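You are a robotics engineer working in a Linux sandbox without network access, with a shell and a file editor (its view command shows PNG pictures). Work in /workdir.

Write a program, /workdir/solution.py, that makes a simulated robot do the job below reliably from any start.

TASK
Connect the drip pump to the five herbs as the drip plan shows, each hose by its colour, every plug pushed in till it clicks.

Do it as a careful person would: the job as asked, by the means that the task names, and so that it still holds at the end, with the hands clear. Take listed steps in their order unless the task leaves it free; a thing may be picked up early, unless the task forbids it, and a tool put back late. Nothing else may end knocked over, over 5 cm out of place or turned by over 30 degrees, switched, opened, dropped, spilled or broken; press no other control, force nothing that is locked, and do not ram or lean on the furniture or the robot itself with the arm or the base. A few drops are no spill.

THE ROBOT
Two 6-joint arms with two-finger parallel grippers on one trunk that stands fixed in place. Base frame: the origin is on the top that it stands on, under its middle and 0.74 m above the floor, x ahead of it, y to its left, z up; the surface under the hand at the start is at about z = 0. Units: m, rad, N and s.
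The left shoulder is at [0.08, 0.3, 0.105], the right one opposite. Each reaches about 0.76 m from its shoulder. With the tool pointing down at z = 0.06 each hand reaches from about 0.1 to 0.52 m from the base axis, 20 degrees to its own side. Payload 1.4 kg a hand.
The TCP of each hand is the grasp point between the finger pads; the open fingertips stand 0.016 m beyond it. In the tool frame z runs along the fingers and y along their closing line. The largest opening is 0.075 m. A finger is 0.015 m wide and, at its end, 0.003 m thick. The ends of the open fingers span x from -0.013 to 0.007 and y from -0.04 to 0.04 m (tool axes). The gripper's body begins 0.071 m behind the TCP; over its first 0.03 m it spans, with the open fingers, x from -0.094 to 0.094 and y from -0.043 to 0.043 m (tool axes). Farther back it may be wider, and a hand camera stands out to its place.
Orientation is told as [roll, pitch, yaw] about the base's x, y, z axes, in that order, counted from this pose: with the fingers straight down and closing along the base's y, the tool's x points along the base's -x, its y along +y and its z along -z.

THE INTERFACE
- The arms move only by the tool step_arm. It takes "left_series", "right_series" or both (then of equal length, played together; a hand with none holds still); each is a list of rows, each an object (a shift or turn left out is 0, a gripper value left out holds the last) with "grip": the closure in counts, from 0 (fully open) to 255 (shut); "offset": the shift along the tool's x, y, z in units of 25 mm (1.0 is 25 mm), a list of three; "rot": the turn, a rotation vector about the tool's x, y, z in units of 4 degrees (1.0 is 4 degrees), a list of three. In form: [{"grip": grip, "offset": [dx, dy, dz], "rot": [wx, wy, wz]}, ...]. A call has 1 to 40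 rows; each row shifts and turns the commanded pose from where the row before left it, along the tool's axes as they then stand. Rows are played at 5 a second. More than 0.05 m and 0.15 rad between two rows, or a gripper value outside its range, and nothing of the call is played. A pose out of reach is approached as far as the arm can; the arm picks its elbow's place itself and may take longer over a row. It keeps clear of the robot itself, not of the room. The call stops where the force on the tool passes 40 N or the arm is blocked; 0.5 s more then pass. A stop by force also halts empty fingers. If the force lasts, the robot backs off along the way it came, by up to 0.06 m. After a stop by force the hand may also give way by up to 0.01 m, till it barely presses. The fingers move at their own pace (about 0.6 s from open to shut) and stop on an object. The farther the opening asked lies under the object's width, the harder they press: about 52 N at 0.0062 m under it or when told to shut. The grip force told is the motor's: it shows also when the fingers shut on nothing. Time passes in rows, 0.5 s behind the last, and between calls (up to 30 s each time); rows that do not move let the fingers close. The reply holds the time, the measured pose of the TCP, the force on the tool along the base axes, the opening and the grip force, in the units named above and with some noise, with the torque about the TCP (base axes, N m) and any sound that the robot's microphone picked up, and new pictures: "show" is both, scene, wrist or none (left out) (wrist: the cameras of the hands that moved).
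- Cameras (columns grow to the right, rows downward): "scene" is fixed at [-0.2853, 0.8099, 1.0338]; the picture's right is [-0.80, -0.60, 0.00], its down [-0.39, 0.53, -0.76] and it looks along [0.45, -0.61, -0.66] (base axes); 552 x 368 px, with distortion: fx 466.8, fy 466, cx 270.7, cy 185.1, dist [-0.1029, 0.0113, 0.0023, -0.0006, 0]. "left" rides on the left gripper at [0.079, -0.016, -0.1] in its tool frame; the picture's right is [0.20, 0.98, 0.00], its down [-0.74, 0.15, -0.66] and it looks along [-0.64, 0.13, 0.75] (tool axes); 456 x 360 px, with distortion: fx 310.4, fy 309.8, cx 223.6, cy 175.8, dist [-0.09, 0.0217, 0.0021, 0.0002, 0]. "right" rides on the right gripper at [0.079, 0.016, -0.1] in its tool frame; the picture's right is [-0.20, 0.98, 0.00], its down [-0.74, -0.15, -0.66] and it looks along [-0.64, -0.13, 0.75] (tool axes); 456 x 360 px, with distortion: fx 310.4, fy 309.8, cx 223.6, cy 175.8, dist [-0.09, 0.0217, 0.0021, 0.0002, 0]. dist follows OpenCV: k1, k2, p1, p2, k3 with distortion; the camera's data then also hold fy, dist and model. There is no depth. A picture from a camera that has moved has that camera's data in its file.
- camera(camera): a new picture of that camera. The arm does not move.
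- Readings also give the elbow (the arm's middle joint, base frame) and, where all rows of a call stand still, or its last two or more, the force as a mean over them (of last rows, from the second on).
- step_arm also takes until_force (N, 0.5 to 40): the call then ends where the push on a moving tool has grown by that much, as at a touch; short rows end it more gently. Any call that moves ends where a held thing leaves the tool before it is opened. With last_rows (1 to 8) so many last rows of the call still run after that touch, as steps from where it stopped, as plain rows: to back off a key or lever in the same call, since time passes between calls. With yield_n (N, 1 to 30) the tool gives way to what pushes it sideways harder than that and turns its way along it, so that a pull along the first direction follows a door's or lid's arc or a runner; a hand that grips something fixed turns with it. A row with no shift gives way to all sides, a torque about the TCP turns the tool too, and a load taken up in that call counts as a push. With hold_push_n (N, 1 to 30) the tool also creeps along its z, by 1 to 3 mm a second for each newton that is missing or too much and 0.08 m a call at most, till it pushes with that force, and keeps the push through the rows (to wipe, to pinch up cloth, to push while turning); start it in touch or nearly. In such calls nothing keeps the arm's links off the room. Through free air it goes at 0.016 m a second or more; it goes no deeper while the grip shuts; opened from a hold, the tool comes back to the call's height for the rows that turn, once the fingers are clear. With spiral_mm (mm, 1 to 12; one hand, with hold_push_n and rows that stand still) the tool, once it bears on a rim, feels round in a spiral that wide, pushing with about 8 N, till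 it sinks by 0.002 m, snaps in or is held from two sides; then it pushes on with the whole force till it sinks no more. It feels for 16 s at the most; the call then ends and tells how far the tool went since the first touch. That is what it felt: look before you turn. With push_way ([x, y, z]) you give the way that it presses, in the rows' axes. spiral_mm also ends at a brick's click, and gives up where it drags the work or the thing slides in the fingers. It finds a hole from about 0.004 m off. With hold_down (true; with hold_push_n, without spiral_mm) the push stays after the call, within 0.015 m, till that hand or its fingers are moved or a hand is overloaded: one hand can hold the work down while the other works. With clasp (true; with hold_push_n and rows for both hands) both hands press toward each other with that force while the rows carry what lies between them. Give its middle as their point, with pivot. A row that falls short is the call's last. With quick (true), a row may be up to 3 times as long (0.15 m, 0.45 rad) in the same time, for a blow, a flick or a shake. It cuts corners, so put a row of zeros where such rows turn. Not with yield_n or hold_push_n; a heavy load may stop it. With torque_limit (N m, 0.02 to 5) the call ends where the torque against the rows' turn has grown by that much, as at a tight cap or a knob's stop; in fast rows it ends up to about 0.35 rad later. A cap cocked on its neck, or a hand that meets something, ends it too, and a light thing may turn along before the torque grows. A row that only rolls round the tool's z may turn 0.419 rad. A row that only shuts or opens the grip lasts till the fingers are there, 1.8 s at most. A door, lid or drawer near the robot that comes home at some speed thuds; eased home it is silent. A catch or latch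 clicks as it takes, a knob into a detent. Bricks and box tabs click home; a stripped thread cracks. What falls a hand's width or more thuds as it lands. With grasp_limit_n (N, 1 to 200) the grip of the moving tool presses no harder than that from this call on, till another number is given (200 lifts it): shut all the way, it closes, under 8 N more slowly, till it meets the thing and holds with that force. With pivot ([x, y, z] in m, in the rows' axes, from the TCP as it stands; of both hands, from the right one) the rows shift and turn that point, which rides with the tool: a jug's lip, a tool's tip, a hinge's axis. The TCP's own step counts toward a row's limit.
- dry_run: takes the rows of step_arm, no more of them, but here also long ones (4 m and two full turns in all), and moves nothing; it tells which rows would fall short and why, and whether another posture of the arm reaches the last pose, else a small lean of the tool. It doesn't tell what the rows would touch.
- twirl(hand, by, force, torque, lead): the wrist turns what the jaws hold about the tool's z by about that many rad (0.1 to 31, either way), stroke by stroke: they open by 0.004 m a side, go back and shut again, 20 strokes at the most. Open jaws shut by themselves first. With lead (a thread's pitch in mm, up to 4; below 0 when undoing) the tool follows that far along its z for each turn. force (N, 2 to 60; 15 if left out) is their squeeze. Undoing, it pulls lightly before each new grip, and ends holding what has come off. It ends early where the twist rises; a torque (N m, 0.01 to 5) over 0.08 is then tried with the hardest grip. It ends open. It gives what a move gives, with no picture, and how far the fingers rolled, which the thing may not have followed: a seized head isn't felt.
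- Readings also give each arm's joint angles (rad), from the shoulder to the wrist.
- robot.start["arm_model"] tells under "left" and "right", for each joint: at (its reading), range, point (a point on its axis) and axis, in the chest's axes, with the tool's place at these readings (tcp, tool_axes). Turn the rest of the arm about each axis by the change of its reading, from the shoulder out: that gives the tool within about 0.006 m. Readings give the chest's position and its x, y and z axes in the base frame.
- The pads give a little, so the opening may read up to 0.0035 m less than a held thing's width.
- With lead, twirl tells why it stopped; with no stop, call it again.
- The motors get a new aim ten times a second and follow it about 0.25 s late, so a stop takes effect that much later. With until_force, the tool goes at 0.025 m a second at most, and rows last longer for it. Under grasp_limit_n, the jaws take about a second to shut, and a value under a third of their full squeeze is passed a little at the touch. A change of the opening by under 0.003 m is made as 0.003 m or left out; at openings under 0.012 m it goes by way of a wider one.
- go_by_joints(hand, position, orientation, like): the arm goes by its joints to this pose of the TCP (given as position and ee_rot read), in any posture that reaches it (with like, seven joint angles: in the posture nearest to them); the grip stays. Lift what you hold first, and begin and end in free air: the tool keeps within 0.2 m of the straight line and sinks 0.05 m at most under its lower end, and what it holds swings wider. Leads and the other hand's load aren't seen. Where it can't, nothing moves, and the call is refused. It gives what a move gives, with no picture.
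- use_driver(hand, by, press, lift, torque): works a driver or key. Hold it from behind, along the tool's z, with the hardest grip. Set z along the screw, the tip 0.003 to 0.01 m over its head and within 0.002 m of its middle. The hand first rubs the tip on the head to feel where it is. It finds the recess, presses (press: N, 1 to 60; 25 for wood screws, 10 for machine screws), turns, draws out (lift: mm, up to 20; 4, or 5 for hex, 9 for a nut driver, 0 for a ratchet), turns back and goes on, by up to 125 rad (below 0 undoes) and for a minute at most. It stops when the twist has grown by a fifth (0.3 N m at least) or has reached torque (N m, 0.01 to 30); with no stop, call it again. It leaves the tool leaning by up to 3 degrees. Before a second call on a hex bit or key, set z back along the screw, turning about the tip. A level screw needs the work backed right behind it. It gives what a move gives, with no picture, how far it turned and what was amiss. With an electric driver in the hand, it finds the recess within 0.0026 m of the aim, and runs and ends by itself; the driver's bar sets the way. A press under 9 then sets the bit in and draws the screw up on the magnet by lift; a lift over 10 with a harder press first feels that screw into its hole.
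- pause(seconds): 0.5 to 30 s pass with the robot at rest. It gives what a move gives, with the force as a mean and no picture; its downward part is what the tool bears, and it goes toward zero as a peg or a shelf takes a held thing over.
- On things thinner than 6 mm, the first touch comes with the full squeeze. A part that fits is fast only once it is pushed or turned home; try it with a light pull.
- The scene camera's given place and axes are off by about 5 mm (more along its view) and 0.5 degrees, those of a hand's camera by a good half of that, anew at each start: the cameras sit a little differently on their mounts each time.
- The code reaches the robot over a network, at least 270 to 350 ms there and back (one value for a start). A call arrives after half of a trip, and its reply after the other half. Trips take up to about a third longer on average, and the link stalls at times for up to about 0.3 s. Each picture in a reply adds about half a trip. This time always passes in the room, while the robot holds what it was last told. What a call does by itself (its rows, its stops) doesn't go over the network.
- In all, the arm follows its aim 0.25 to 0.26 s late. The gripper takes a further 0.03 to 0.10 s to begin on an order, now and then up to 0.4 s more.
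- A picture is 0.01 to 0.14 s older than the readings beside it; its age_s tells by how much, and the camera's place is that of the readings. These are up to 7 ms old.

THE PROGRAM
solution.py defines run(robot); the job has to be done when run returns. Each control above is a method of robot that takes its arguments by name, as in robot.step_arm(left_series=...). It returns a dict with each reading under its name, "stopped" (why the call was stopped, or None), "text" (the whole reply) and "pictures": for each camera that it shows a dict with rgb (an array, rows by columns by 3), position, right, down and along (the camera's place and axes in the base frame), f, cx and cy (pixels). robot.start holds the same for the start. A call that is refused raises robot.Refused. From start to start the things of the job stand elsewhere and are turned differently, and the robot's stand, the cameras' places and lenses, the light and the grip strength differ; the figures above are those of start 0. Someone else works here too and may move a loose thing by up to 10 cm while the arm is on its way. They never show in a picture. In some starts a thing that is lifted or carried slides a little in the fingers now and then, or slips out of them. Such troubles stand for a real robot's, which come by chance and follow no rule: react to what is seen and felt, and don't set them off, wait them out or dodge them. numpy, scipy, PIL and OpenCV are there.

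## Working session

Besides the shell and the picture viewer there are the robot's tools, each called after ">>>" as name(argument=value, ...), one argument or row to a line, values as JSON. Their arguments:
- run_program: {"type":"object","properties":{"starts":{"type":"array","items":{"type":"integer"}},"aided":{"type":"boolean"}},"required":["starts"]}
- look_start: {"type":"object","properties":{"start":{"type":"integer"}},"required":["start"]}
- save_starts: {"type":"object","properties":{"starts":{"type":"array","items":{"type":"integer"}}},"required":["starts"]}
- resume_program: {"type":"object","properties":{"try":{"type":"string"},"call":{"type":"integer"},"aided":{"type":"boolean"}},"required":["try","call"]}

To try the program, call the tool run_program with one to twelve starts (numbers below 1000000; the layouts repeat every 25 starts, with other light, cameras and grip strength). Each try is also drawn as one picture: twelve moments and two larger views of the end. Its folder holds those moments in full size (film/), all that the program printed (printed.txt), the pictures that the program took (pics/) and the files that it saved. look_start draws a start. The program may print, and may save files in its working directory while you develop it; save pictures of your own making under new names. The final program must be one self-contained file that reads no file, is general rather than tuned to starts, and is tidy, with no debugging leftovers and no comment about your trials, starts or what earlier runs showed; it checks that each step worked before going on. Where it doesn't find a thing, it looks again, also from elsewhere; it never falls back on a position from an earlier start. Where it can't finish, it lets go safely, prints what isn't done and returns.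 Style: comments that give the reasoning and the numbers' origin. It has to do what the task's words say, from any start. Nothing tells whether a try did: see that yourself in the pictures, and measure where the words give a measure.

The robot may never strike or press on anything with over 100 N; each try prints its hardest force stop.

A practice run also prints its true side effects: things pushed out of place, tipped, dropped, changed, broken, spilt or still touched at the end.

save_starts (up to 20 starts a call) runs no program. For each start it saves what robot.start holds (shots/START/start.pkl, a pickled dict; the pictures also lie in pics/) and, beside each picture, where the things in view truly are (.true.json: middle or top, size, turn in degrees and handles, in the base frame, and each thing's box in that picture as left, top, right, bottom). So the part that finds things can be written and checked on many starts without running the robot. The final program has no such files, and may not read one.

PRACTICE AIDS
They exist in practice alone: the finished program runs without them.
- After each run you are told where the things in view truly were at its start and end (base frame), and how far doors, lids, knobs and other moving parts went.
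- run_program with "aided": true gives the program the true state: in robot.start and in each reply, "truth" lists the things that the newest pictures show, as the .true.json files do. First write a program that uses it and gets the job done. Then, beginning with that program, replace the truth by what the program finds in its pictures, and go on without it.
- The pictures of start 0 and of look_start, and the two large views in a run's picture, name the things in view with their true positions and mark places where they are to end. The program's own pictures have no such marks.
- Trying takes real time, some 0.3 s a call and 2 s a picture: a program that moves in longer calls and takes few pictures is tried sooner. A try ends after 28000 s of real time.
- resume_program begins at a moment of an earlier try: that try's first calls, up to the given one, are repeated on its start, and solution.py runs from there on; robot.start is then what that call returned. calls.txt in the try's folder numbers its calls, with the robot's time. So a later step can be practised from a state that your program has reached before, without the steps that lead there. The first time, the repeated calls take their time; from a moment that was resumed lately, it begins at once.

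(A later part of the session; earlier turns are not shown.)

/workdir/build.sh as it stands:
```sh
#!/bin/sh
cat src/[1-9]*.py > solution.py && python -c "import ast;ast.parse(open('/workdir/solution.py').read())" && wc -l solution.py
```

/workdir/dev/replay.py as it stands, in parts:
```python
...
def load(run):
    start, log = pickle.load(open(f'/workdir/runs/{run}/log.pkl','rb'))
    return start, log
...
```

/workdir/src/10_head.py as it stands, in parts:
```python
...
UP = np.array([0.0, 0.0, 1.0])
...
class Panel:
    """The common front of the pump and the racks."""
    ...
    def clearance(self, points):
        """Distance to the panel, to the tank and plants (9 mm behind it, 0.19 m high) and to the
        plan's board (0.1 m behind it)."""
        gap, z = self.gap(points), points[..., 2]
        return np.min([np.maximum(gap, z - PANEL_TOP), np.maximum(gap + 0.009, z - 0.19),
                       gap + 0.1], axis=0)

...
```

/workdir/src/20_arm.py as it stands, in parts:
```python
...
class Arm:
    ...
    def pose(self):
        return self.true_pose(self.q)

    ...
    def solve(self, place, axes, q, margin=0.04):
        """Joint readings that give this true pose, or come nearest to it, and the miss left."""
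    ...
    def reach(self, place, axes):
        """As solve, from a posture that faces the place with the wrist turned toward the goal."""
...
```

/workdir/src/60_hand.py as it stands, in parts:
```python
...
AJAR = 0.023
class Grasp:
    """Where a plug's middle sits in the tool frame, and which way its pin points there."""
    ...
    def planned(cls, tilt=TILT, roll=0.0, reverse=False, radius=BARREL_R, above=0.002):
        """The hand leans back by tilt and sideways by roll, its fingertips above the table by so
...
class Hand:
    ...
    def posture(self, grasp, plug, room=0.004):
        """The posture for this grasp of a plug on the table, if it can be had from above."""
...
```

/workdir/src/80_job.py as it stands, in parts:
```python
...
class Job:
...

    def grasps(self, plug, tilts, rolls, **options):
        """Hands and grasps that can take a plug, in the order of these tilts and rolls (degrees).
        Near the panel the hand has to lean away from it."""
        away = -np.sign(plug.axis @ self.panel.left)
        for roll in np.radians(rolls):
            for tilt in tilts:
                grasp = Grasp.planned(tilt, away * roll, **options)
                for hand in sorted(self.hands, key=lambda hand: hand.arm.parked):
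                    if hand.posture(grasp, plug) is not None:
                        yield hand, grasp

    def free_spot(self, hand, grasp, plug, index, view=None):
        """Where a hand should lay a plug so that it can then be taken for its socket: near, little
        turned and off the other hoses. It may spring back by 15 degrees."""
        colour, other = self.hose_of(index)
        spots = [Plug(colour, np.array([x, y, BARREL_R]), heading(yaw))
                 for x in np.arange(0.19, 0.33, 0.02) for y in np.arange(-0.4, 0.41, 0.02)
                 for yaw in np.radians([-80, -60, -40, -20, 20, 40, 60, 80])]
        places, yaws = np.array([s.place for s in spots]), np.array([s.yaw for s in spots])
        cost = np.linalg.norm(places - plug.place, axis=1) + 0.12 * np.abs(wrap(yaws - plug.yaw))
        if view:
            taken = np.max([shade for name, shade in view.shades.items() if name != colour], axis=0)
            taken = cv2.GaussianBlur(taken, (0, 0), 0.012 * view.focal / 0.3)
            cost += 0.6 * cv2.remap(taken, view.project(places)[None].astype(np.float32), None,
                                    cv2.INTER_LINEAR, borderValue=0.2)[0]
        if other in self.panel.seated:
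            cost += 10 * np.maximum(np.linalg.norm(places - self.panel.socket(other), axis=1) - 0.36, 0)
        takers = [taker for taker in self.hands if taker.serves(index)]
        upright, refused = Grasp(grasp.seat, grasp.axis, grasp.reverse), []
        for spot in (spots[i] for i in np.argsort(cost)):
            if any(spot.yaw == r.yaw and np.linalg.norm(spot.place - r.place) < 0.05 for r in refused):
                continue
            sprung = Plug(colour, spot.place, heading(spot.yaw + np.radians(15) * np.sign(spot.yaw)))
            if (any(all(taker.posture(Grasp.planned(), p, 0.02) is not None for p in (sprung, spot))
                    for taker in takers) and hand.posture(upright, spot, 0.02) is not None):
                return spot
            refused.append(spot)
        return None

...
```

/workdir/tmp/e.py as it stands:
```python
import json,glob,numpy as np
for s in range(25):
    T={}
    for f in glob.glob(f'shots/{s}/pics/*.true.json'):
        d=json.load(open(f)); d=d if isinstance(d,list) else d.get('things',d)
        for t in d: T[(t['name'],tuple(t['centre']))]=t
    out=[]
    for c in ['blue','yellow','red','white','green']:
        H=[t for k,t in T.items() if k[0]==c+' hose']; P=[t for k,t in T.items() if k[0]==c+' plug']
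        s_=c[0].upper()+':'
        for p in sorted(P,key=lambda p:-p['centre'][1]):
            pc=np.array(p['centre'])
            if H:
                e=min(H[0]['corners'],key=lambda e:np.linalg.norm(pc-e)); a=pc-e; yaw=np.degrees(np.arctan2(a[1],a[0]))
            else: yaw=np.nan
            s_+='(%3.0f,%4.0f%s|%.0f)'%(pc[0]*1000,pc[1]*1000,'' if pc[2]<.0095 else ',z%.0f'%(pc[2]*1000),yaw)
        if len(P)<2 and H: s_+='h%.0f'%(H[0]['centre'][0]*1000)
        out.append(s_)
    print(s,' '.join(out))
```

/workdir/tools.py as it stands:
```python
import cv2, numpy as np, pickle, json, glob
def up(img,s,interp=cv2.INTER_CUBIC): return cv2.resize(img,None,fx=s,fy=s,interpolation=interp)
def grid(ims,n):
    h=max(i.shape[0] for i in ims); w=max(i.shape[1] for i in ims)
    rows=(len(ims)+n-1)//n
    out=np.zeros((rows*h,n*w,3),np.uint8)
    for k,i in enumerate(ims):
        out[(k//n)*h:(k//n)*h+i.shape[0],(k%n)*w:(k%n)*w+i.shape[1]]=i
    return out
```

```bash
cd /workdir && cat > tmp/b.py <<'E'
exec(open('/workdir/dev/replay.py').read())
class R: pass
R.start=pickle.load(open('shots/0/start.pkl','rb'))
job=Job(R); rig=job.rig; rig.panel=Panel(0.4305-0.010,0,0)
print(rig.arms[0].points, rig.arms[0].axes)
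for x,y,yaw in ((149,-236,-93),(150,-270,-90),(162,-303,-98),(166,-317,-85)):
  for arm in rig.arms:
    for tilt in (10,25,41,50):
        g=Grasp.planned(np.radians(tilt)); pl,ax=g.pose(np.array([x/1000-0.01,y/1000,0.008]),np.radians(yaw))
        q,m=arm.reach(pl,ax); q2,m2=arm.solve(pl+0.05*UP,ax,q)
        print(x,y,arm.name,tilt,'miss %.3f %.3f'%(m,m2),np.round(rig.clearance(arm,q,AJAR),3),np.round(q,2))
E
python tmp/b.py
```

```text
[[0.0601 0.2998 0.0643]
 [0.0801 0.2996 0.1052]
 [0.1937 0.2989 0.3435]
 [0.4414 0.2974 0.3911]
 [0.4814 0.2972 0.3174]
 [0.4422 0.2973 0.2818]] [[-0.0002      0.0002     -0.99999996]
 [ 0.00599989  0.99998198  0.0002    ]
 [ 0.00599989  0.99998198  0.0002    ]
 [ 0.00599989  0.99998198  0.0002    ]
 [ 0.99995536 -0.00599973  0.00729967]
 [-0.00729966  0.0063997   0.99995288]]
149 -236 left 10 miss 0.030 0.019 [-0.03  0.  ] [ 1.43  1.23  0.3   1.3   1.54 -0.19]
149 -236 left 25 miss 0.000 0.000 [-0.024  0.002] [ 1.41  0.89  0.98  0.82  1.48 -0.19]
149 -236 left 41 miss 0.000 0.000 [0.001 0.002] [ 1.39  0.62  1.56  0.24  1.41 -0.18]
149 -236 left 50 miss 0.000 0.000 [0.019 0.001] [ 1.37  0.54  1.79 -0.07  1.37 -0.16]
149 -236 right 10 miss 0.006 0.006 [-0.018  0.002] [ 0.42 -0.71  2.69  1.24  1.68  2.02]
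149 -236 right 25 miss 0.027 0.027 [-0.002  0.001] [ 0.52 -0.51  2.61  1.26  1.76  2.02]
149 -236 right 41 miss 0.048 0.048 [ 0.018 -0.001] [ 0.63 -0.28  2.52  1.28  1.83  2.02]
149 -236 right 50 miss 0.059 0.059 [ 0.032 -0.003] [ 0.69 -0.15  2.46  1.31  1.87  2.02]
150 -270 left 10 miss 0.150 0.044 [-0.029  0.022] [ 1.44  1.19  0.3   1.28  1.55 -0.13]
150 -270 left 25 miss 0.000 0.128 [-0.017  0.002] [ 1.42  1.15  0.48  1.05  1.5  -0.13]
150 -270 left 41 miss 0.000 0.000 [-0.021  0.002] [ 1.41  0.74  1.35  0.31  1.46 -0.12]
150 -270 left 50 miss 0.000 0.000 [-0.01   0.001] [ 1.4   0.65  1.62 -0.01  1.43 -0.11]
150 -270 right 10 miss 0.000 0.000 [-0.003  0.002] [ 0.17 -0.79  2.71  1.24  1.75  1.74]
150 -270 right 25 miss 0.012 0.013 [-0.006  0.001] [ 0.48 -0.61  2.65  1.31  1.88  2.02]
150 -270 right 41 miss 0.035 0.036 [ 0.01  -0.001] [ 0.57 -0.42  2.6   1.3   1.94  2.02]
150 -270 right 50 miss 0.047 0.048 [ 0.018 -0.002] [ 0.62 -0.3   2.56  1.31  1.98  2.02]
162 -303 left 10 miss 0.165 0.057 [-0.024  0.026] [ 1.43  1.2   0.3   1.13  1.52 -0.28]
162 -303 left 25 miss 0.172 0.039 [-0.018  0.027] [ 1.4   1.2   0.3   1.13  1.44 -0.28]
162 -303 left 41 miss 0.000 0.000 [-0.011  0.002] [ 1.37  0.92  1.03  0.48  1.34 -0.26]
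162 -303 left 50 miss 0.000 0.000 [-0.01   0.001] [ 1.35  0.79  1.35  0.13  1.29 -0.24]
162 -303 right 10 miss 0.000 0.000 [-0.006  0.002] [-0.21 -0.75  2.69  1.16  1.75  1.5 ]
162 -303 right 25 miss 0.002 0.004 [-0.001  0.002] [ 0.28 -0.6   2.66  1.29  1.96  2.02]
162 -303 right 41 miss 0.025 0.026 [0.011 0.   ] [ 0.37 -0.43  2.61  1.29  2.03  2.02]
162 -303 right 50 miss 0.038 0.038 [ 0.014 -0.002] [ 0.42 -0.33  2.58  1.29  2.06  2.02]
166 -317 left 10 miss 0.171 0.061 [0.002 0.028] [ 1.42  1.21  0.3   1.07  1.56 -0.06]
166 -317 left 25 miss 0.174 0.041 [0.004 0.028] [ 1.41  1.21  0.3   1.07  1.54 -0.06]
166 -317 left 41 miss 0.000 0.000 [-0.004  0.002] [ 1.41  0.97  0.95  0.49  1.52 -0.06]
166 -317 left 50 miss 0.000 0.000 [-0.006  0.001] [ 1.4   0.82  1.3   0.12  1.5  -0.05]
166 -317 right 10 miss 0.000 0.000 [-0.009  0.002] [-0.33 -0.7   2.68  1.07  1.74  1.15]
166 -317 right 25 miss 0.000 0.000 [-0.008  0.002] [ 0.19 -0.7   2.69  1.19  2.02  1.69]
166 -317 right 41 miss 0.012 0.013 [-0.003  0.001] [ 0.5  -0.5   2.66  1.29  2.15  2.02]
166 -317 right 50 miss 0.025 0.026 [-0.001 -0.   ] [ 0.55 -0.42  2.65  1.28  2.18  2.02]
```

```bash
cd /workdir && python - <<'E'
p='src/80_job.py'; s=open(p).read()
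old=s[s.index("    def grasps("):s.index("    def free_spot(")]
new='''    def grasps(self, plug, tilts, rolls, **options):
        """Hands and grasps that can take a plug, in the order of these rolls (degrees) and tilts.
        Next to the panel or to an arm's foot the hand has to lean away."""
        for roll in np.radians([way * roll for roll in rolls for way in ((1, -1) if roll else (1,))]):
            for tilt in tilts:
                grasp = Grasp.planned(tilt, roll, **options)
                for hand in sorted(self.hands, key=lambda hand: hand.arm.parked):
                    if hand.posture(grasp, plug) is not None:
                        yield hand, grasp

'''
s=s.replace(old,new)
open(p,'w').write(s)
E
timeout 550 python tmp/a.py | grep -o "^[0-9]* [0-9]*s\|[A-Z]*:NONE[^ ]*\|[A-Z]*:[^ ]*rev[^ ]*" | tr '\n' ' '; ./build.sh; df -h /workdir | tail -1; du -sh runs
```

```text
0 1s 1 1s 2 1s BB:NONE(422,-110,-82) 3 1s 4 1s 5 1s 6 2s GA:NONE(417,-147,-68) 7 2s RA:NONE(417,178,82) 8 1s 9 0s 10 1s 11 1s 12 1s 13 1s 14 1s RB:NONE(468,-138,-35) 15 1s 16 1s 17 2s 18 2s 19 1s YB:NONE(136,312,95) 20 1s 21 1s RA:NONE(419,46,68) 22 1s 23 2s BA:NONE(420,104,93) 24 1s 1436 solution.py
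/dev/vda        252G  2.2G   80G   3% /
526M	runs
```

>>> run_program(
  starts=[0,3,5,11,14,18],
  aided=true,
)

```text
start 0: the program crashed; ended at 259 s after 99 calls; force stops 1, the hardest at 47 N; side effects: drip blue hose a is still touched; picture: runs/022_start0/film.png
truly, at the start (base frame, m): blue hose middle [0.397, -0.14, 0.004]; blue plug middle [0.401, -0.375, 0.008], turned 39.0 degrees; yellow hose middle [0.17, 0.051, 0.004]; yellow plug middle [0.205, 0.283, 0.008], turned 23.0 degrees; yellow plug middle [0.136, -0.181, 0.008], turned 41.0 degrees; red hose middle [0.372, -0.038, 0.004]; red plug middle [0.364, 0.196, 0.008], turned 111.0 degrees; red plug middle [0.381, -0.272, 0.008], turned 20.0 degrees; white hose middle [0.224, -0.104, 0.004]; white plug middle [0.238, 0.13, 0.008], turned 12.0 degrees; white plug middle [0.211, -0.339, 0.008], turned 6.0 degrees; green hose middle [0.32, -0.032, 0.004]; green plug middle [0.305, 0.202, 0.008], turned 11.0 degrees; green plug middle [0.333, -0.267, 0.008], turned 15.0 degrees
truly, at the end (base frame, m): blue hose middle [0.328, 0.215, 0.025]; blue plug middle [0.415, 0.38, 0.052], turned 95.0 degrees; yellow hose middle [0.17, 0.051, 0.004]; yellow plug middle [0.205, 0.283, 0.008], turned 23.0 degrees; yellow plug middle [0.136, -0.181, 0.008], turned 41.0 degrees; red hose middle [0.362, -0.038, 0.004]; red plug middle [0.372, -0.272, 0.008], turned 7.0 degrees; white hose middle [0.226, -0.103, 0.004]; white plug middle [0.252, 0.13, 0.008], turned -10.0 degrees; white plug middle [0.211, -0.337, 0.008], turned -3.0 degrees; green hose middle [0.322, -0.029, 0.004]; green plug middle [0.318, 0.205, 0.008], turned 178.0 degrees; green plug middle [0.332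, -0.264, 0.008], turned 4.0 degrees
0.1 -0.1]  [ 0.  -0.2 -0.8]
Trying again: the left arm stopped: stopped in row 1 (left hand): the arm was blocked; the commanded pose is now the measured one.
Traceback (most recent call last):
  File "solution.py", line 1399, in seat
    self.attempt(index)
    ~~~~~~~~~~~~^^^^^^^
  File "solution.py", line 1379, in attempt
    hand.insert(colour, index)
    ~~~~~~~~~~~^^^^^^^^^^^^^^^
  File "solution.py", line 1141, in insert
    if self.feel_into(socket) and self.push(socket):
                                  ~~~~~~~~~^^^^^^^^
  File "solution.py", line 1122, in push
    press(*step)
    ~~~~~^^^^^^^
  File "solution.py", line 1110, in press
    rig.follow(arm, [q + torque / Arm.STIFFNESS + bend], rest=1, step=0.012)
    ~~~~~~~~~~^^^^^^^^^^^^^^^^^^^^^^^^^^^^^^^^^^^^^^^^^^^^^^^^^^^^^^^^^^^^^^
  File "solution.py", line 806, in follow
    raise Trouble(f"the {arm.name} arm stopped: {reply['stopped']}")
<run_path>.Trouble: the left arm stopped: stopped in row 1 (left hand): the arm was blocked; the commanded pose is now the measured one

During handling of the above exception, another exception occurred:

Traceback (most recent call last):
  File "solution.py", line 1434, in run
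    job.run()
    ~~~~~~~^^
  File "solution.py", line 1424, in run
    self.seat(pot)
    ~~~~~~~~~^^^^^
  File "solution.py", line 1402, in seat
    self.empty_hands(index)
    ~~~~~~~~~~~~~~~~^^^^^^^
  File "solution.py", line 1387, in empty_hands
    hand.draw_back(None)
    ~~~~~~~~~~~~~~^^^^^^
  File "solution.py", line 1134, in draw_back
    rig.slide(arm, *self.grasp.pose(plug.place - pull * panel.inward, panel.yaw), rest=1, step=0.008)
    ~~~~~~~~~^^^^^^^^^^^^^^^^^^^^^^^^^^^^^^^^^^^^^^^^^^^^^^^^^^^^^^^^^^^^^^^^^^^^^^^^^^^^^^^^^^^^^^^^
  File "solution.py", line 849, in slide
    return self.follow(arm, self.line(arm, arm.q, place, axes, spacing=0.04), **options)
           ~~~~~~~~~~~^^^^^^^^^^^^^^^^^^^^^^^^^^^^^^^^^^^^^^^^^^^^^^^^^^^^^^^^^^^^^^^^^^
  File "solution.py", line 806, in follow
    raise Trouble(f"the {arm.name} arm stopped: {reply['stopped']}")
<run_path>.Trouble: the left arm stopped: stopped in row 2 (left hand): the force on the tool passed its limit at 47 N (the readings are from after the stop); the commanded pose is now the measured one

start 3: the program crashed; ended at 817 s after 294 calls; force stops 2, the hardest at 48 N; side effects: drip blue hose b is still touched; drip blue hose is still touched; picture: runs/022_start3/film.png
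truly, at the start (base frame, m): blue hose middle [0.289, 0.034, 0.004]; blue plug middle [0.293, 0.268, 0.008], turned 60.0 degrees; blue plug middle [0.286, -0.201, 0.008], turned 47.0 degrees; yellow hose middle [0.181, 0.044, 0.004]; yellow plug middle [0.225, 0.275, 0.008], turned 21.0 degrees; yellow plug middle [0.139, -0.187, 0.008], turned 39.0 degrees; red hose middle [0.348, 0.067, 0.006]; red plug middle [0.381, 0.297, 0.008], turned 125.0 degrees; red plug middle [0.265, -0.148, 0.008], turned -124.0 degrees; white hose middle [0.21, -0.152, 0.004]; white plug middle [0.226, 0.082, 0.008], turned 11.0 degrees; white plug middle [0.194, -0.386, 0.008], turned 5.0 degrees; green hose middle [0.338, -0.1, 0.004]; green plug middle [0.374, -0.332, 0.008], turned 45.0 degrees
truly, at the end (base frame, m): blue hose middle [0.2, 0.11, 0.008]; blue plug middle [0.239, 0.307, 0.008], turned -29.0 degrees; blue plug middle [0.327, 0.032, 0.026], turned 110.0 degrees; yellow plug middle [0.206, 0.283, 0.008], turned -25.0 degrees; yellow plug middle [0.142, -0.173, 0.008], turned 3.0 degrees; red hose middle [0.323, 0.085, 0.028]; red plug middle [0.419, 0.23, 0.05], turned 90.0 degrees; red plug middle [0.419, -0.05, 0.05], turned 93.0 degrees; white hose middle [0.212, -0.152, 0.004]; white plug middle [0.241, 0.081, 0.008], turned -6.0 degrees; white plug middle [0.194, -0.386, 0.008], turned -2.0 degrees; green hose middle [0.328, -0.161, 0.036]; green plug middle [0.399, -0.054, 0.021], turned -168.0 degrees; green plug middle [0.418, -0.33, 0.05], turned 93.0 degrees
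t [-0.3  0.1  0.2]  [ 0.3 -0.2 -0.2]
     F 14 tip [19.1 -4.2 -1.3] twist [-0.3  0.2 -0. ]  [ 0.4 -0.3 -0.2]
     F 18 tip [19.6 -5.1 -1.4] twist [-0.1  0.2  0. ]  [ 0.5 -0.4 -0.2]
     F 22 tip [20.2 -5.4 -1.7] twist [0.2 0.3 0.1]  [ 0.4 -0.5 -0.2]
     F 25 tip [20.8 -6.2 -1.7] twist [ 0.2  0.3 -0. ]  [ 0.3 -0.6 -0.2]
     F 28 tip [21.1 -6.4 -1.8] twist [0.3 0.1 0.1]  [ 0.2 -0.6 -0.3]
     F 28 tip [20.9 -6.  -1.6] twist [ 0.5 -1.5  0.6]  [-0.  -1.  -0.5]
     F 28 tip [21.7 -6.4 -0.8] twist [ 0.3 -1.1  1.4]  [-0.1 -0.6 -0.1]
     F 28 tip [20.7 -6.1 -2.5] twist [-0.5  3.1  1.1]  [ 0.1 -0.8 -0.5]
     F 28 tip [19.9 -6.1 -2.5] twist [-1.   1.1 -1.2]  [ 0.5 -1.2 -1.1]
     F 3 tip [19.  -3.9 -0.5] twist [ 0.9 -1.6 -1. ]  [ 0.1 -0.6 -0.7]
Trying again: the blue plug does not click in.
Traceback (most recent call last):
  File "solution.py", line 1399, in seat
    self.attempt(index)
    ~~~~~~~~~~~~^^^^^^^
  File "solution.py", line 1379, in attempt
    hand.insert(colour, index)
    ~~~~~~~~~~~^^^^^^^^^^^^^^^
  File "solution.py", line 1146, in insert
    raise Trouble(f"the {colour} plug does not click in")
<run_path>.Trouble: the blue plug does not click in

During handling of the above exception, another exception occurred:

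Traceback (most recent call last):
  File "solution.py", line 1434, in run
    job.run()
    ~~~~~~~^^
  File "solution.py", line 1425, in run
    self.seat(outlet)
    ~~~~~~~~~^^^^^^^^
  File "solution.py", line 1402, in seat
    self.empty_hands(index)
    ~~~~~~~~~~~~~~~~^^^^^^^
  File "solution.py", line 1391, in empty_hands
    hand.put_down(spot)
    ~~~~~~~~~~~~~^^^^^^
  File "solution.py", line 1033, in put_down
    rig.travel(arm, arm.reach(place, axes)[0], rest=1)
    ~~~~~~~~~~^^^^^^^^^^^^^^^^^^^^^^^^^^^^^^^^^^^^^^^^
  File "solution.py", line 911, in travel
    return self.follow(arm, self.route(arm, goal, height), **options)
           ~~~~~~~~~~~^^^^^^^^^^^^^^^^^^^^^^^^^^^^^^^^^^^^^^^^^^^^^^^
  File "solution.py", line 806, in follow
    raise Trouble(f"the {arm.name} arm stopped: {reply['stopped']}")
<run_path>.Trouble: the right arm stopped: stopped in row 11 (right hand): the force on the tool passed its limit at 48 N (the readings are from after the stop); the commanded pose is now the measured one

start 5: the program ran to its end; ended at 1119 s after 450 calls; force stops 0; side effects: none; picture: runs/022_start5/film.png
truly, at the start (base frame, m): blue hose middle [0.323, 0.145, 0.004]; blue plug middle [0.318, 0.379, 0.008], turned 39.0 degrees; blue plug middle [0.328, -0.09, 0.008], turned 74.0 degrees; yellow hose middle [0.16, 0.091, 0.004]; yellow plug middle [0.179, 0.325, 0.008], turned 27.0 degrees; yellow plug middle [0.141, -0.143, 0.008], turned 45.0 degrees; red hose middle [0.375, 0.06, 0.004]; red plug middle [0.367, 0.294, 0.008], turned 59.0 degrees; red plug middle [0.384, -0.175, 0.008], turned 57.0 degrees; white hose middle [0.229, -0.031, 0.004]; white plug middle [0.24, 0.204, 0.008], turned 12.0 degrees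; white plug middle [0.218, -0.265, 0.008], turned 7.0 degrees; green hose middle [0.304, -0.04, 0.006]; green plug middle [0.35, 0.19, 0.008], turned -102.0 degrees; green plug middle [0.277, -0.273, 0.008], turned 161.0 degrees
truly, at the end (base frame, m): blue hose middle [0.322, 0.28, 0.029]; blue plug middle [0.419, 0.43, 0.05], turned -30.0 degrees; blue plug middle [0.419, 0.13, 0.05], turned -100.0 degrees; yellow hose middle [0.273, 0.005, 0.017]; yellow plug middle [0.419, 0.09, 0.05], turned -67.0 degrees; yellow plug middle [0.336, -0.149, 0.009], turned -89.0 degrees; red hose middle [0.326, 0.176, 0.029]; red plug middle [0.418, 0.329, 0.05], turned 91.0 degrees; red plug middle [0.419, 0.05, 0.049], turned 93.0 degrees; white hose middle [0.308, 0.119, 0.026]; white plug middle [0.418, 0.23, 0.05], turned 21.0 degrees; white plug middle [0.419, 0.01, 0.05], turned -159.0 degrees; green hose middle [0.315, -0.081, 0.02]; green plug middle [0.388, 0.044, 0.033], turned -122.0 degrees; green plug middle [0.419, -0.23, 0.05], turned 165.0 degrees
ow [ 137. -143.    8.] yaw 83 pitch 0.0 q 0.00']
Trying again: the yellow plug is not where it was seen.
  found yellow [ 135. -139.    8.] yaw -95 pitch 0.0 q 0.00 match 0.93 0.72 0.70 moved 1
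  take left seat [-1.8  0.  15.7] tilt 41.0 skew 0.0 roll 0 -> 8 t 1005
   seen ['yellow [ 136. -144.    8.] yaw 82 pitch 0.0 q 0.00']
Trying again: the yellow plug is not where it was seen.
  found yellow [ 135. -140.    8.] yaw -95 pitch 0.0 q 0.00 match 0.93 0.74 0.70 moved 1
  take left seat [-1.8  0.  15.7] tilt 41.0 skew 0.0 roll 0 -> 8 t 1015
   seen ['yellow [ 134. -144.    8.] yaw 83 pitch 0.0 q 0.00']
Trying again: the yellow plug is not where it was seen.
  found yellow [ 135. -140.    8.] yaw -95 pitch 0.0 q 0.00 match 0.93 0.75 0.71 moved 0
  take left seat [-1.8  0.  15.7] tilt 41.0 skew 0.0 roll 0 -> 8 t 1026
   seen ['yellow [ 136. -146.    8.] yaw -96 pitch 0.0 q 0.00']
   fit  yellow [ 136. -142.   11.] yaw -95 pitch 1.1 q 0.63
   miss [ 0.6 -0.4 -0.5] gap 0.0148
   expect  seat [-1.6  0.  16.1] tilt 39.8 skew 0.0 roll 0
   in hand seat [ 1.7  0.4 10.5] tilt 40.4 skew 0.0 roll 0 q 0.63 ring [0.  0.1 0.9] q 0.61
Trying again: the yellow plug sits badly in the fingers.
  found yellow [ 331. -142.    8.] yaw -32 pitch 0.0 q 0.00 match 0.89 0.61 0.56 moved 2
  take right seat [-1.8  0.  15.7] tilt 41.0 skew 0.0 roll 0 -> 8 t 1057
   seen ['yellow [ 330. -142.    8.] yaw 153 pitch 0.0 q 0.00']
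Trying again: the yellow plug is not where it was seen.
socket 1 yellow t 1061
  found yellow [146. 233.   8.] yaw 80 pitch 0.0 q 0.00 match 0.93 0.61 0.73 moved 62
  take right seat [-0.9  0.  16.9] tilt 41.0 skew 0.0 roll 10 -> 1 t 1069
   seen ['yellow [145. 240.   8.] yaw 80 pitch 0.0 q 0.00']
   fit  yellow [144. 235.  11.] yaw 81 pitch -1.1 q 0.56
   miss [ 1.5  1.7 -1.4] gap 0.0152
   expect  seat [-1.   0.  18.3] tilt 41.8 skew 0.0 roll 0
   in hand seat [-0.8 -0.1 15.7] tilt 40.3 skew 0.2 roll 0 q 0.66 ring [-0.1 -0.   0.7] q 0.62
   spiral stopped in row 3 (right hand): it sank and bears again, or i tip [ 8.5 -0.2 -0.3] twist [-1.1  6.7  2.5] 
     F 4 tip [ 8.8 -0.8 -0.2] twist [-0.4  0.3  0.6]  [ 0.2 -0.1 -0.2]
     F 9 tip [10.6 -1.7 -0.4] twist [-0.2 -0.   0.1]  [ 0.2 -0.1 -0.3]
     F 14 tip [13.  -3.  -0.7] twist [ 0.3  0.  -0.2]  [ 0.1 -0.1 -0.2]
     F 18 tip [15.5 -3.6 -0.9] twist [ 0.7  0.2 -0.3] heard: snap [-0.2 -0.2 -0. ]
     F 3 tip [15.5 -1.6 -0.6] twist [ 0.7 -0.2 -0. ] heard: snap [-0.4 -0.1 -0. ]
seated [0, 1, 2, 3, 5, 6, 7, 9] t 1119

start 11: the program ran to its end; ended at 1045 s after 377 calls; force stops 0; side effects: none; picture: runs/022_start11/film.png
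truly, at the start (base frame, m): blue hose middle [0.267, 0.004, 0.004]; blue plug middle [0.263, 0.238, 0.008], turned 40.0 degrees; blue plug middle [0.272, -0.23, 0.008], turned 39.0 degrees; yellow hose middle [0.153, -0.035, 0.004]; yellow plug middle [0.156, 0.199, 0.008], turned 31.0 degrees; yellow plug middle [0.15, -0.27, 0.008], turned 49.0 degrees; red hose middle [0.371, 0.079, 0.004]; red plug middle [0.364, 0.313, 0.008], turned 111.0 degrees; red plug middle [0.379, -0.156, 0.008], turned 19.0 degrees; white hose middle [0.205, 0.116, 0.004]; white plug middle [0.172, 0.349, 0.008], turned 23.0 degrees; white plug middle [0.238, -0.116, 0.008], turned 17.0 degrees; green hose middle [0.298, 0.098, 0.004]; green plug middle [0.282, 0.332, 0.008], turned 11.0 degrees; green plug middle [0.312, -0.136, 0.008], turned 16.0 degrees
truly, at the end (base frame, m): blue hose middle [0.323, 0.278, 0.029]; blue plug middle [0.419, 0.43, 0.05], turned -9.0 degrees; blue plug middle [0.419, 0.13, 0.05], turned -168.0 degrees; yellow hose middle [0.153, -0.035, 0.004]; yellow plug middle [0.156, 0.199, 0.008], turned 31.0 degrees; yellow plug middle [0.15, -0.27, 0.008], turned 49.0 degrees; red hose middle [0.359, 0.149, 0.042]; red plug middle [0.419, 0.33, 0.05], turned 91.0 degrees; red plug middle [0.419, 0.05, 0.049], turned -95.0 degrees; white hose middle [0.308, 0.118, 0.025]; white plug middle [0.418, 0.23, 0.05], turned -45.0 degrees; white plug middle [0.419, 0.01, 0.05], turned -175.0 degrees; green hose middle [0.303, -0.129, 0.028]; green plug middle [0.419, -0.03, 0.049], turned -88.0 degrees; green plug middle [0.418, -0.23, 0.05], turned -91.0 degrees
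ch 0.0 q 0.00 match 0.92 0.65 0.40 moved 0
  take left seat [-0.1  0.  17.7] tilt 41.0 skew 0.0 roll -18 -> 8 t 944
   seen ['yellow [ 143. -277.    8.] yaw 87 pitch 0.0 q 0.00']
Trying again: the yellow plug is not where it was seen.
  found yellow [ 145. -278.    8.] yaw -91 pitch 0.0 q 0.00 match 0.92 0.65 0.38 moved 0
  take left seat [-0.1  0.  17.7] tilt 41.0 skew 0.0 roll -18 -> 8 t 963
   seen ['yellow [ 143. -276.    8.] yaw 86 pitch 0.0 q 0.00']
Trying again: the yellow plug is not where it was seen.
socket 1 yellow t 973
  found yellow [155. 195.   8.] yaw 89 pitch 0.0 q 0.00 match 0.93 0.76 0.75 moved 7
  take right seat [-1.8  0.  15.7] tilt 41.0 skew 0.0 roll 0 -> 1 t 978
   seen ['yellow [153. 203.   8.] yaw -93 pitch 0.0 q 0.00']
Trying again: the yellow plug is not where it was seen.
  found yellow [155. 195.   8.] yaw 89 pitch 0.0 q 0.00 match 0.94 0.69 0.56 moved 1
  take right seat [-1.8  0.  15.7] tilt 41.0 skew 0.0 roll 0 -> 1 t 995
   seen ['yellow [156. 202.   8.] yaw -93 pitch 0.0 q 0.00']
Trying again: the yellow plug is not where it was seen.
  found yellow [155. 196.   8.] yaw 89 pitch 0.0 q 0.00 match 0.94 0.67 0.53 moved 1
  take right seat [-1.8  0.  15.7] tilt 41.0 skew 0.0 roll 0 -> 1 t 1002
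   seen ['yellow [156. 201.   8.] yaw -92 pitch 0.0 q 0.00']
Trying again: the yellow plug is not where it was seen.
  found yellow [153. 197.   8.] yaw 90 pitch 0.0 q 0.00 match 0.92 0.59 0.63 moved 2
  take right seat [-1.8  0.  15.7] tilt 41.0 skew 0.0 roll 0 -> 1 t 1010
   seen ['yellow [154. 202.   8.] yaw -88 pitch 0.0 q 0.00']
Trying again: the yellow plug is not where it was seen.
  found yellow [153. 197.   8.] yaw 90 pitch 0.0 q 0.00 match 0.93 0.54 0.62 moved 1
  take right seat [-1.8  0.  15.7] tilt 41.0 skew 0.0 roll 0 -> 1 t 1017
   seen ['yellow [153. 203.   8.] yaw -93 pitch 0.0 q 0.00']
Trying again: the yellow plug is not where it was seen.
  found yellow [153. 197.   8.] yaw 90 pitch 0.0 q 0.00 match 0.93 0.58 0.57 moved 1
  take right seat [-1.8  0.  15.7] tilt 41.0 skew 0.0 roll 0 -> 1 t 1025
   seen ['yellow [153. 202.   8.] yaw -92 pitch 0.0 q 0.00']
Trying again: the yellow plug is not where it was seen.
  found yellow [153. 196.   8.] yaw 89 pitch 0.0 q 0.00 match 0.93 0.57 0.60 moved 1
  take right seat [-1.8  0.  15.7] tilt 41.0 skew 0.0 roll 0 -> 1 t 1032
   seen ['yellow [153. 202.   8.] yaw -87 pitch 0.0 q 0.00']
Trying again: the yellow plug is not where it was seen.
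seated [0, 2, 3, 4, 5, 6, 7, 9] t 1045

start 14: the program crashed; ended at 258 s after 81 calls; force stops 1, the hardest at 67 N; side effects: drip green hose b is still touched; picture: runs/022_start14/film.png
truly, at the start (base frame, m): blue hose middle [0.294, -0.106, 0.006]; blue plug middle [0.365, -0.327, 0.008], turned 19.0 degrees; yellow hose middle [0.151, -0.083, 0.004]; yellow plug middle [0.138, 0.151, 0.008], turned 61.0 degrees; yellow plug middle [0.166, -0.317, 0.008], turned 148.0 degrees; red hose middle [0.384, 0.026, 0.023]; red plug middle [0.367, 0.25, 0.008], turned 20.0 degrees; red plug middle [0.468, -0.138, 0.123], turned 112.0 degrees; white hose middle [0.203, -0.004, 0.004]; white plug middle [0.252, 0.225, 0.008], turned 8.0 degrees; white plug middle [0.14, -0.23, 0.008], turned -110.0 degrees; green hose middle [0.349, -0.066, 0.006]; green plug middle [0.388, 0.165, 0.008], turned -7.0 degrees; green plug middle [0.277, -0.289, 0.008], turned 157.0 degrees
truly, at the end (base frame, m): blue hose middle [0.288, -0.094, 0.009]; blue plug middle [0.272, 0.139, 0.008], turned -5.0 degrees; blue plug middle [0.348, -0.319, 0.009], turned -155.0 degrees; yellow hose middle [0.151, -0.083, 0.004]; yellow plug middle [0.166, -0.317, 0.008], turned 148.0 degrees; red hose middle [0.382, 0.026, 0.023]; red plug middle [0.367, 0.25, 0.008], turned -4.0 degrees; red plug middle [0.468, -0.138, 0.123], turned 113.0 degrees; white hose middle [0.203, -0.004, 0.004]; white plug middle [0.252, 0.225, 0.008], turned 8.0 degrees; white plug middle [0.14, -0.23, 0.008], turned -110.0 degrees; green hose middle [0.272, -0.109, 0.004]; green plug middle [0.304, -0.273, 0.008], turned 147.0 degrees
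en ['green [ 286. -291.    8.] yaw -86 pitch 0.0 q 0.00']
   fit  green [ 286. -290.    8.] yaw -86 pitch -4.7 q 0.43
   miss [-1.4  0.2 -0. ] gap 0.0144
   expect  seat [-1.7  0.  15.6] tilt 45.3 skew 0.0 roll 0
      settle [-3.6 -0.5 -1.5] [-0.3  1.1  0.1] [-0.  1.  2.]
   in hand seat [-18.8  -0.1  13. ] tilt 38.9 skew -0.6 roll 0 q 0.40 ring [ 0.2  0.5 -0.6] q 0.58
   spiral None tip [ 13.3  -4.1 -20.4] twist [-2.8 11.6  1. ] 
   in hand seat [-34.2  -0.8   8.1] tilt 35.5 skew -0.6 roll 0 q 0.44 ring [-0.1  1.1 -0.4] q 0.78
   spiral None tip [25.3  4.7 -1.5] twist [-0.3  8.5 -0.5] 
   in hand seat [-53.2  -2.1   7.8] tilt 36.7 skew -1.5 roll 0 q 0.50 ring [-0.1  0.4 -0.8] q 0.78
   spiral None tip [39.6 -1.6 -6. ] twist [-5.   6.4  0.8] 
Trying again: the green plug does not click in.
Traceback (most recent call last):
  File "solution.py", line 1399, in seat
    self.attempt(index)
    ~~~~~~~~~~~~^^^^^^^
  File "solution.py", line 1379, in attempt
    hand.insert(colour, index)
    ~~~~~~~~~~~^^^^^^^^^^^^^^^
  File "solution.py", line 1146, in insert
    raise Trouble(f"the {colour} plug does not click in")
<run_path>.Trouble: the green plug does not click in

During handling of the above exception, another exception occurred:

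Traceback (most recent call last):
  File "solution.py", line 1434, in run
    job.run()
    ~~~~~~~^^
  File "solution.py", line 1424, in run
    self.seat(pot)
    ~~~~~~~~~^^^^^
  File "solution.py", line 1402, in seat
    self.empty_hands(index)
    ~~~~~~~~~~~~~~~~^^^^^^^
  File "solution.py", line 1391, in empty_hands
    hand.put_down(spot)
    ~~~~~~~~~~~~~^^^^^^
  File "solution.py", line 1033, in put_down
    rig.travel(arm, arm.reach(place, axes)[0], rest=1)
    ~~~~~~~~~~^^^^^^^^^^^^^^^^^^^^^^^^^^^^^^^^^^^^^^^^
  File "solution.py", line 911, in travel
    return self.follow(arm, self.route(arm, goal, height), **options)
           ~~~~~~~~~~~^^^^^^^^^^^^^^^^^^^^^^^^^^^^^^^^^^^^^^^^^^^^^^^
  File "solution.py", line 806, in follow
    raise Trouble(f"the {arm.name} arm stopped: {reply['stopped']}")
<run_path>.Trouble: the right arm stopped: stopped in row 15 (right hand): the force on the tool passed its limit at 67 N (the readings are from after the stop); the commanded pose is now the measured one

start 18: the program crashed; ended at 248 s after 75 calls; force stops 1, the hardest at 76 N; side effects: drip red hose a is still touched; picture: runs/022_start18/film.png
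truly, at the start (base frame, m): blue hose middle [0.278, -0.044, 0.004]; blue plug middle [0.245, 0.186, 0.008], turned 17.0 degrees; blue plug middle [0.345, -0.268, 0.008], turned 68.0 degrees; yellow hose middle [0.147, 0.007, 0.004]; yellow plug middle [0.121, 0.24, 0.008], turned 38.0 degrees; yellow plug middle [0.174, -0.226, 0.008], turned 56.0 degrees; red hose middle [0.358, -0.055, 0.004]; red plug middle [0.332, 0.178, 0.008], turned 57.0 degrees; red plug middle [0.382, -0.288, 0.008], turned 35.0 degrees; white hose middle [0.261, -0.081, 0.006]; white plug middle [0.285, 0.152, 0.008], turned -17.0 degrees; white plug middle [0.26, -0.315, 0.008], turned 113.0 degrees; green hose middle [0.287, 0.047, 0.006]; green plug middle [0.272, 0.277, 0.008], turned 20.0 degrees; green plug middle [0.232, -0.176, 0.008], turned -115.0 degrees
truly, at the end (base frame, m): blue hose middle [0.277, -0.044, 0.004]; blue plug middle [0.234, 0.186, 0.008], turned 7.0 degrees; blue plug middle [0.345, -0.268, 0.008], turned 19.0 degrees; yellow hose middle [0.147, 0.007, 0.004]; yellow plug middle [0.121, 0.24, 0.008], turned 38.0 degrees; yellow plug middle [0.174, -0.226, 0.008], turned 56.0 degrees; red hose middle [0.238, 0.157, 0.006]; red plug middle [0.331, 0.315, 0.008], turned 24.0 degrees; red plug middle [0.321, -0.038, 0.009], turned -50.0 degrees; white hose middle [0.26, -0.081, 0.005]; white plug middle [0.285, 0.152, 0.008], turned 74.0 degrees; white plug middle [0.26, -0.315, 0.008], turned 4.0 degrees; green hose middle [0.293, 0.045, 0.006]; green plug middle [0.304, 0.277, 0.008], turned 3.0 degrees; green plug middle [0.234, -0.18, 0.008], turned -114.0 degrees
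0 -> 6 t 148
   seen ['red [327. 182.   8.] yaw 66 pitch 0.0 q 0.00']
   fit  red [326. 181.   8.] yaw 66 pitch -3.5 q 0.47
   miss [-0.1 -0.1 -0.5] gap 0.0148
   expect  seat [-1.   0.  15.8] tilt 44.6 skew 0.0 roll 0
      settle [-3.3  0.4 -1.7] [-0.1  0.8  0.2] [-0. -0.  2.]
   in hand seat [-18.8   0.5  13. ] tilt 43.4 skew 0.2 roll 0 q 0.44 ring [-0.1  1.6 -0.2] q 0.69
   spiral None tip [ 13.3  -2.  -19.5] twist [-1.6 14.9  0.2] 
   in hand seat [-36.1   1.6  14.9] tilt 44.9 skew 1.5 roll 0 q 0.48 ring [-0.2  0.2  0.2] q 0.74
   spiral None tip [ 28.   -2.3 -20.3] twist [-2.5 12.4 -0.2] 
   in hand seat [-39.1   3.    6.2] tilt 40.3 skew 3.0 roll 0 q 0.45 ring [-0.2  0.9 -0.2] q 0.76
   spiral None tip [27.3 -3.5 -3. ] twist [ 1.2  9.3 -0.5] 
Trying again: the red plug does not click in.
Traceback (most recent call last):
  File "solution.py", line 1399, in seat
    self.attempt(index)
    ~~~~~~~~~~~~^^^^^^^
  File "solution.py", line 1379, in attempt
    hand.insert(colour, index)
    ~~~~~~~~~~~^^^^^^^^^^^^^^^
  File "solution.py", line 1146, in insert
    raise Trouble(f"the {colour} plug does not click in")
<run_path>.Trouble: the red plug does not click in

During handling of the above exception, another exception occurred:

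Traceback (most recent call last):
  File "solution.py", line 1434, in run
    job.run()
    ~~~~~~~^^
  File "solution.py", line 1424, in run
    self.seat(pot)
    ~~~~~~~~~^^^^^
  File "solution.py", line 1402, in seat
    self.empty_hands(index)
    ~~~~~~~~~~~~~~~~^^^^^^^
  File "solution.py", line 1391, in empty_hands
    hand.put_down(spot)
    ~~~~~~~~~~~~~^^^^^^
  File "solution.py", line 1033, in put_down
    rig.travel(arm, arm.reach(place, axes)[0], rest=1)
    ~~~~~~~~~~^^^^^^^^^^^^^^^^^^^^^^^^^^^^^^^^^^^^^^^^
  File "solution.py", line 911, in travel
    return self.follow(arm, self.route(arm, goal, height), **options)
           ~~~~~~~~~~~^^^^^^^^^^^^^^^^^^^^^^^^^^^^^^^^^^^^^^^^^^^^^^^
  File "solution.py", line 806, in follow
    raise Trouble(f"the {arm.name} arm stopped: {reply['stopped']}")
<run_path>.Trouble: the left arm stopped: stopped in row 13 (left hand): the force on the tool passed its limit at 76 N (the readings are from after the stop); the commanded pose is now the measured one
```

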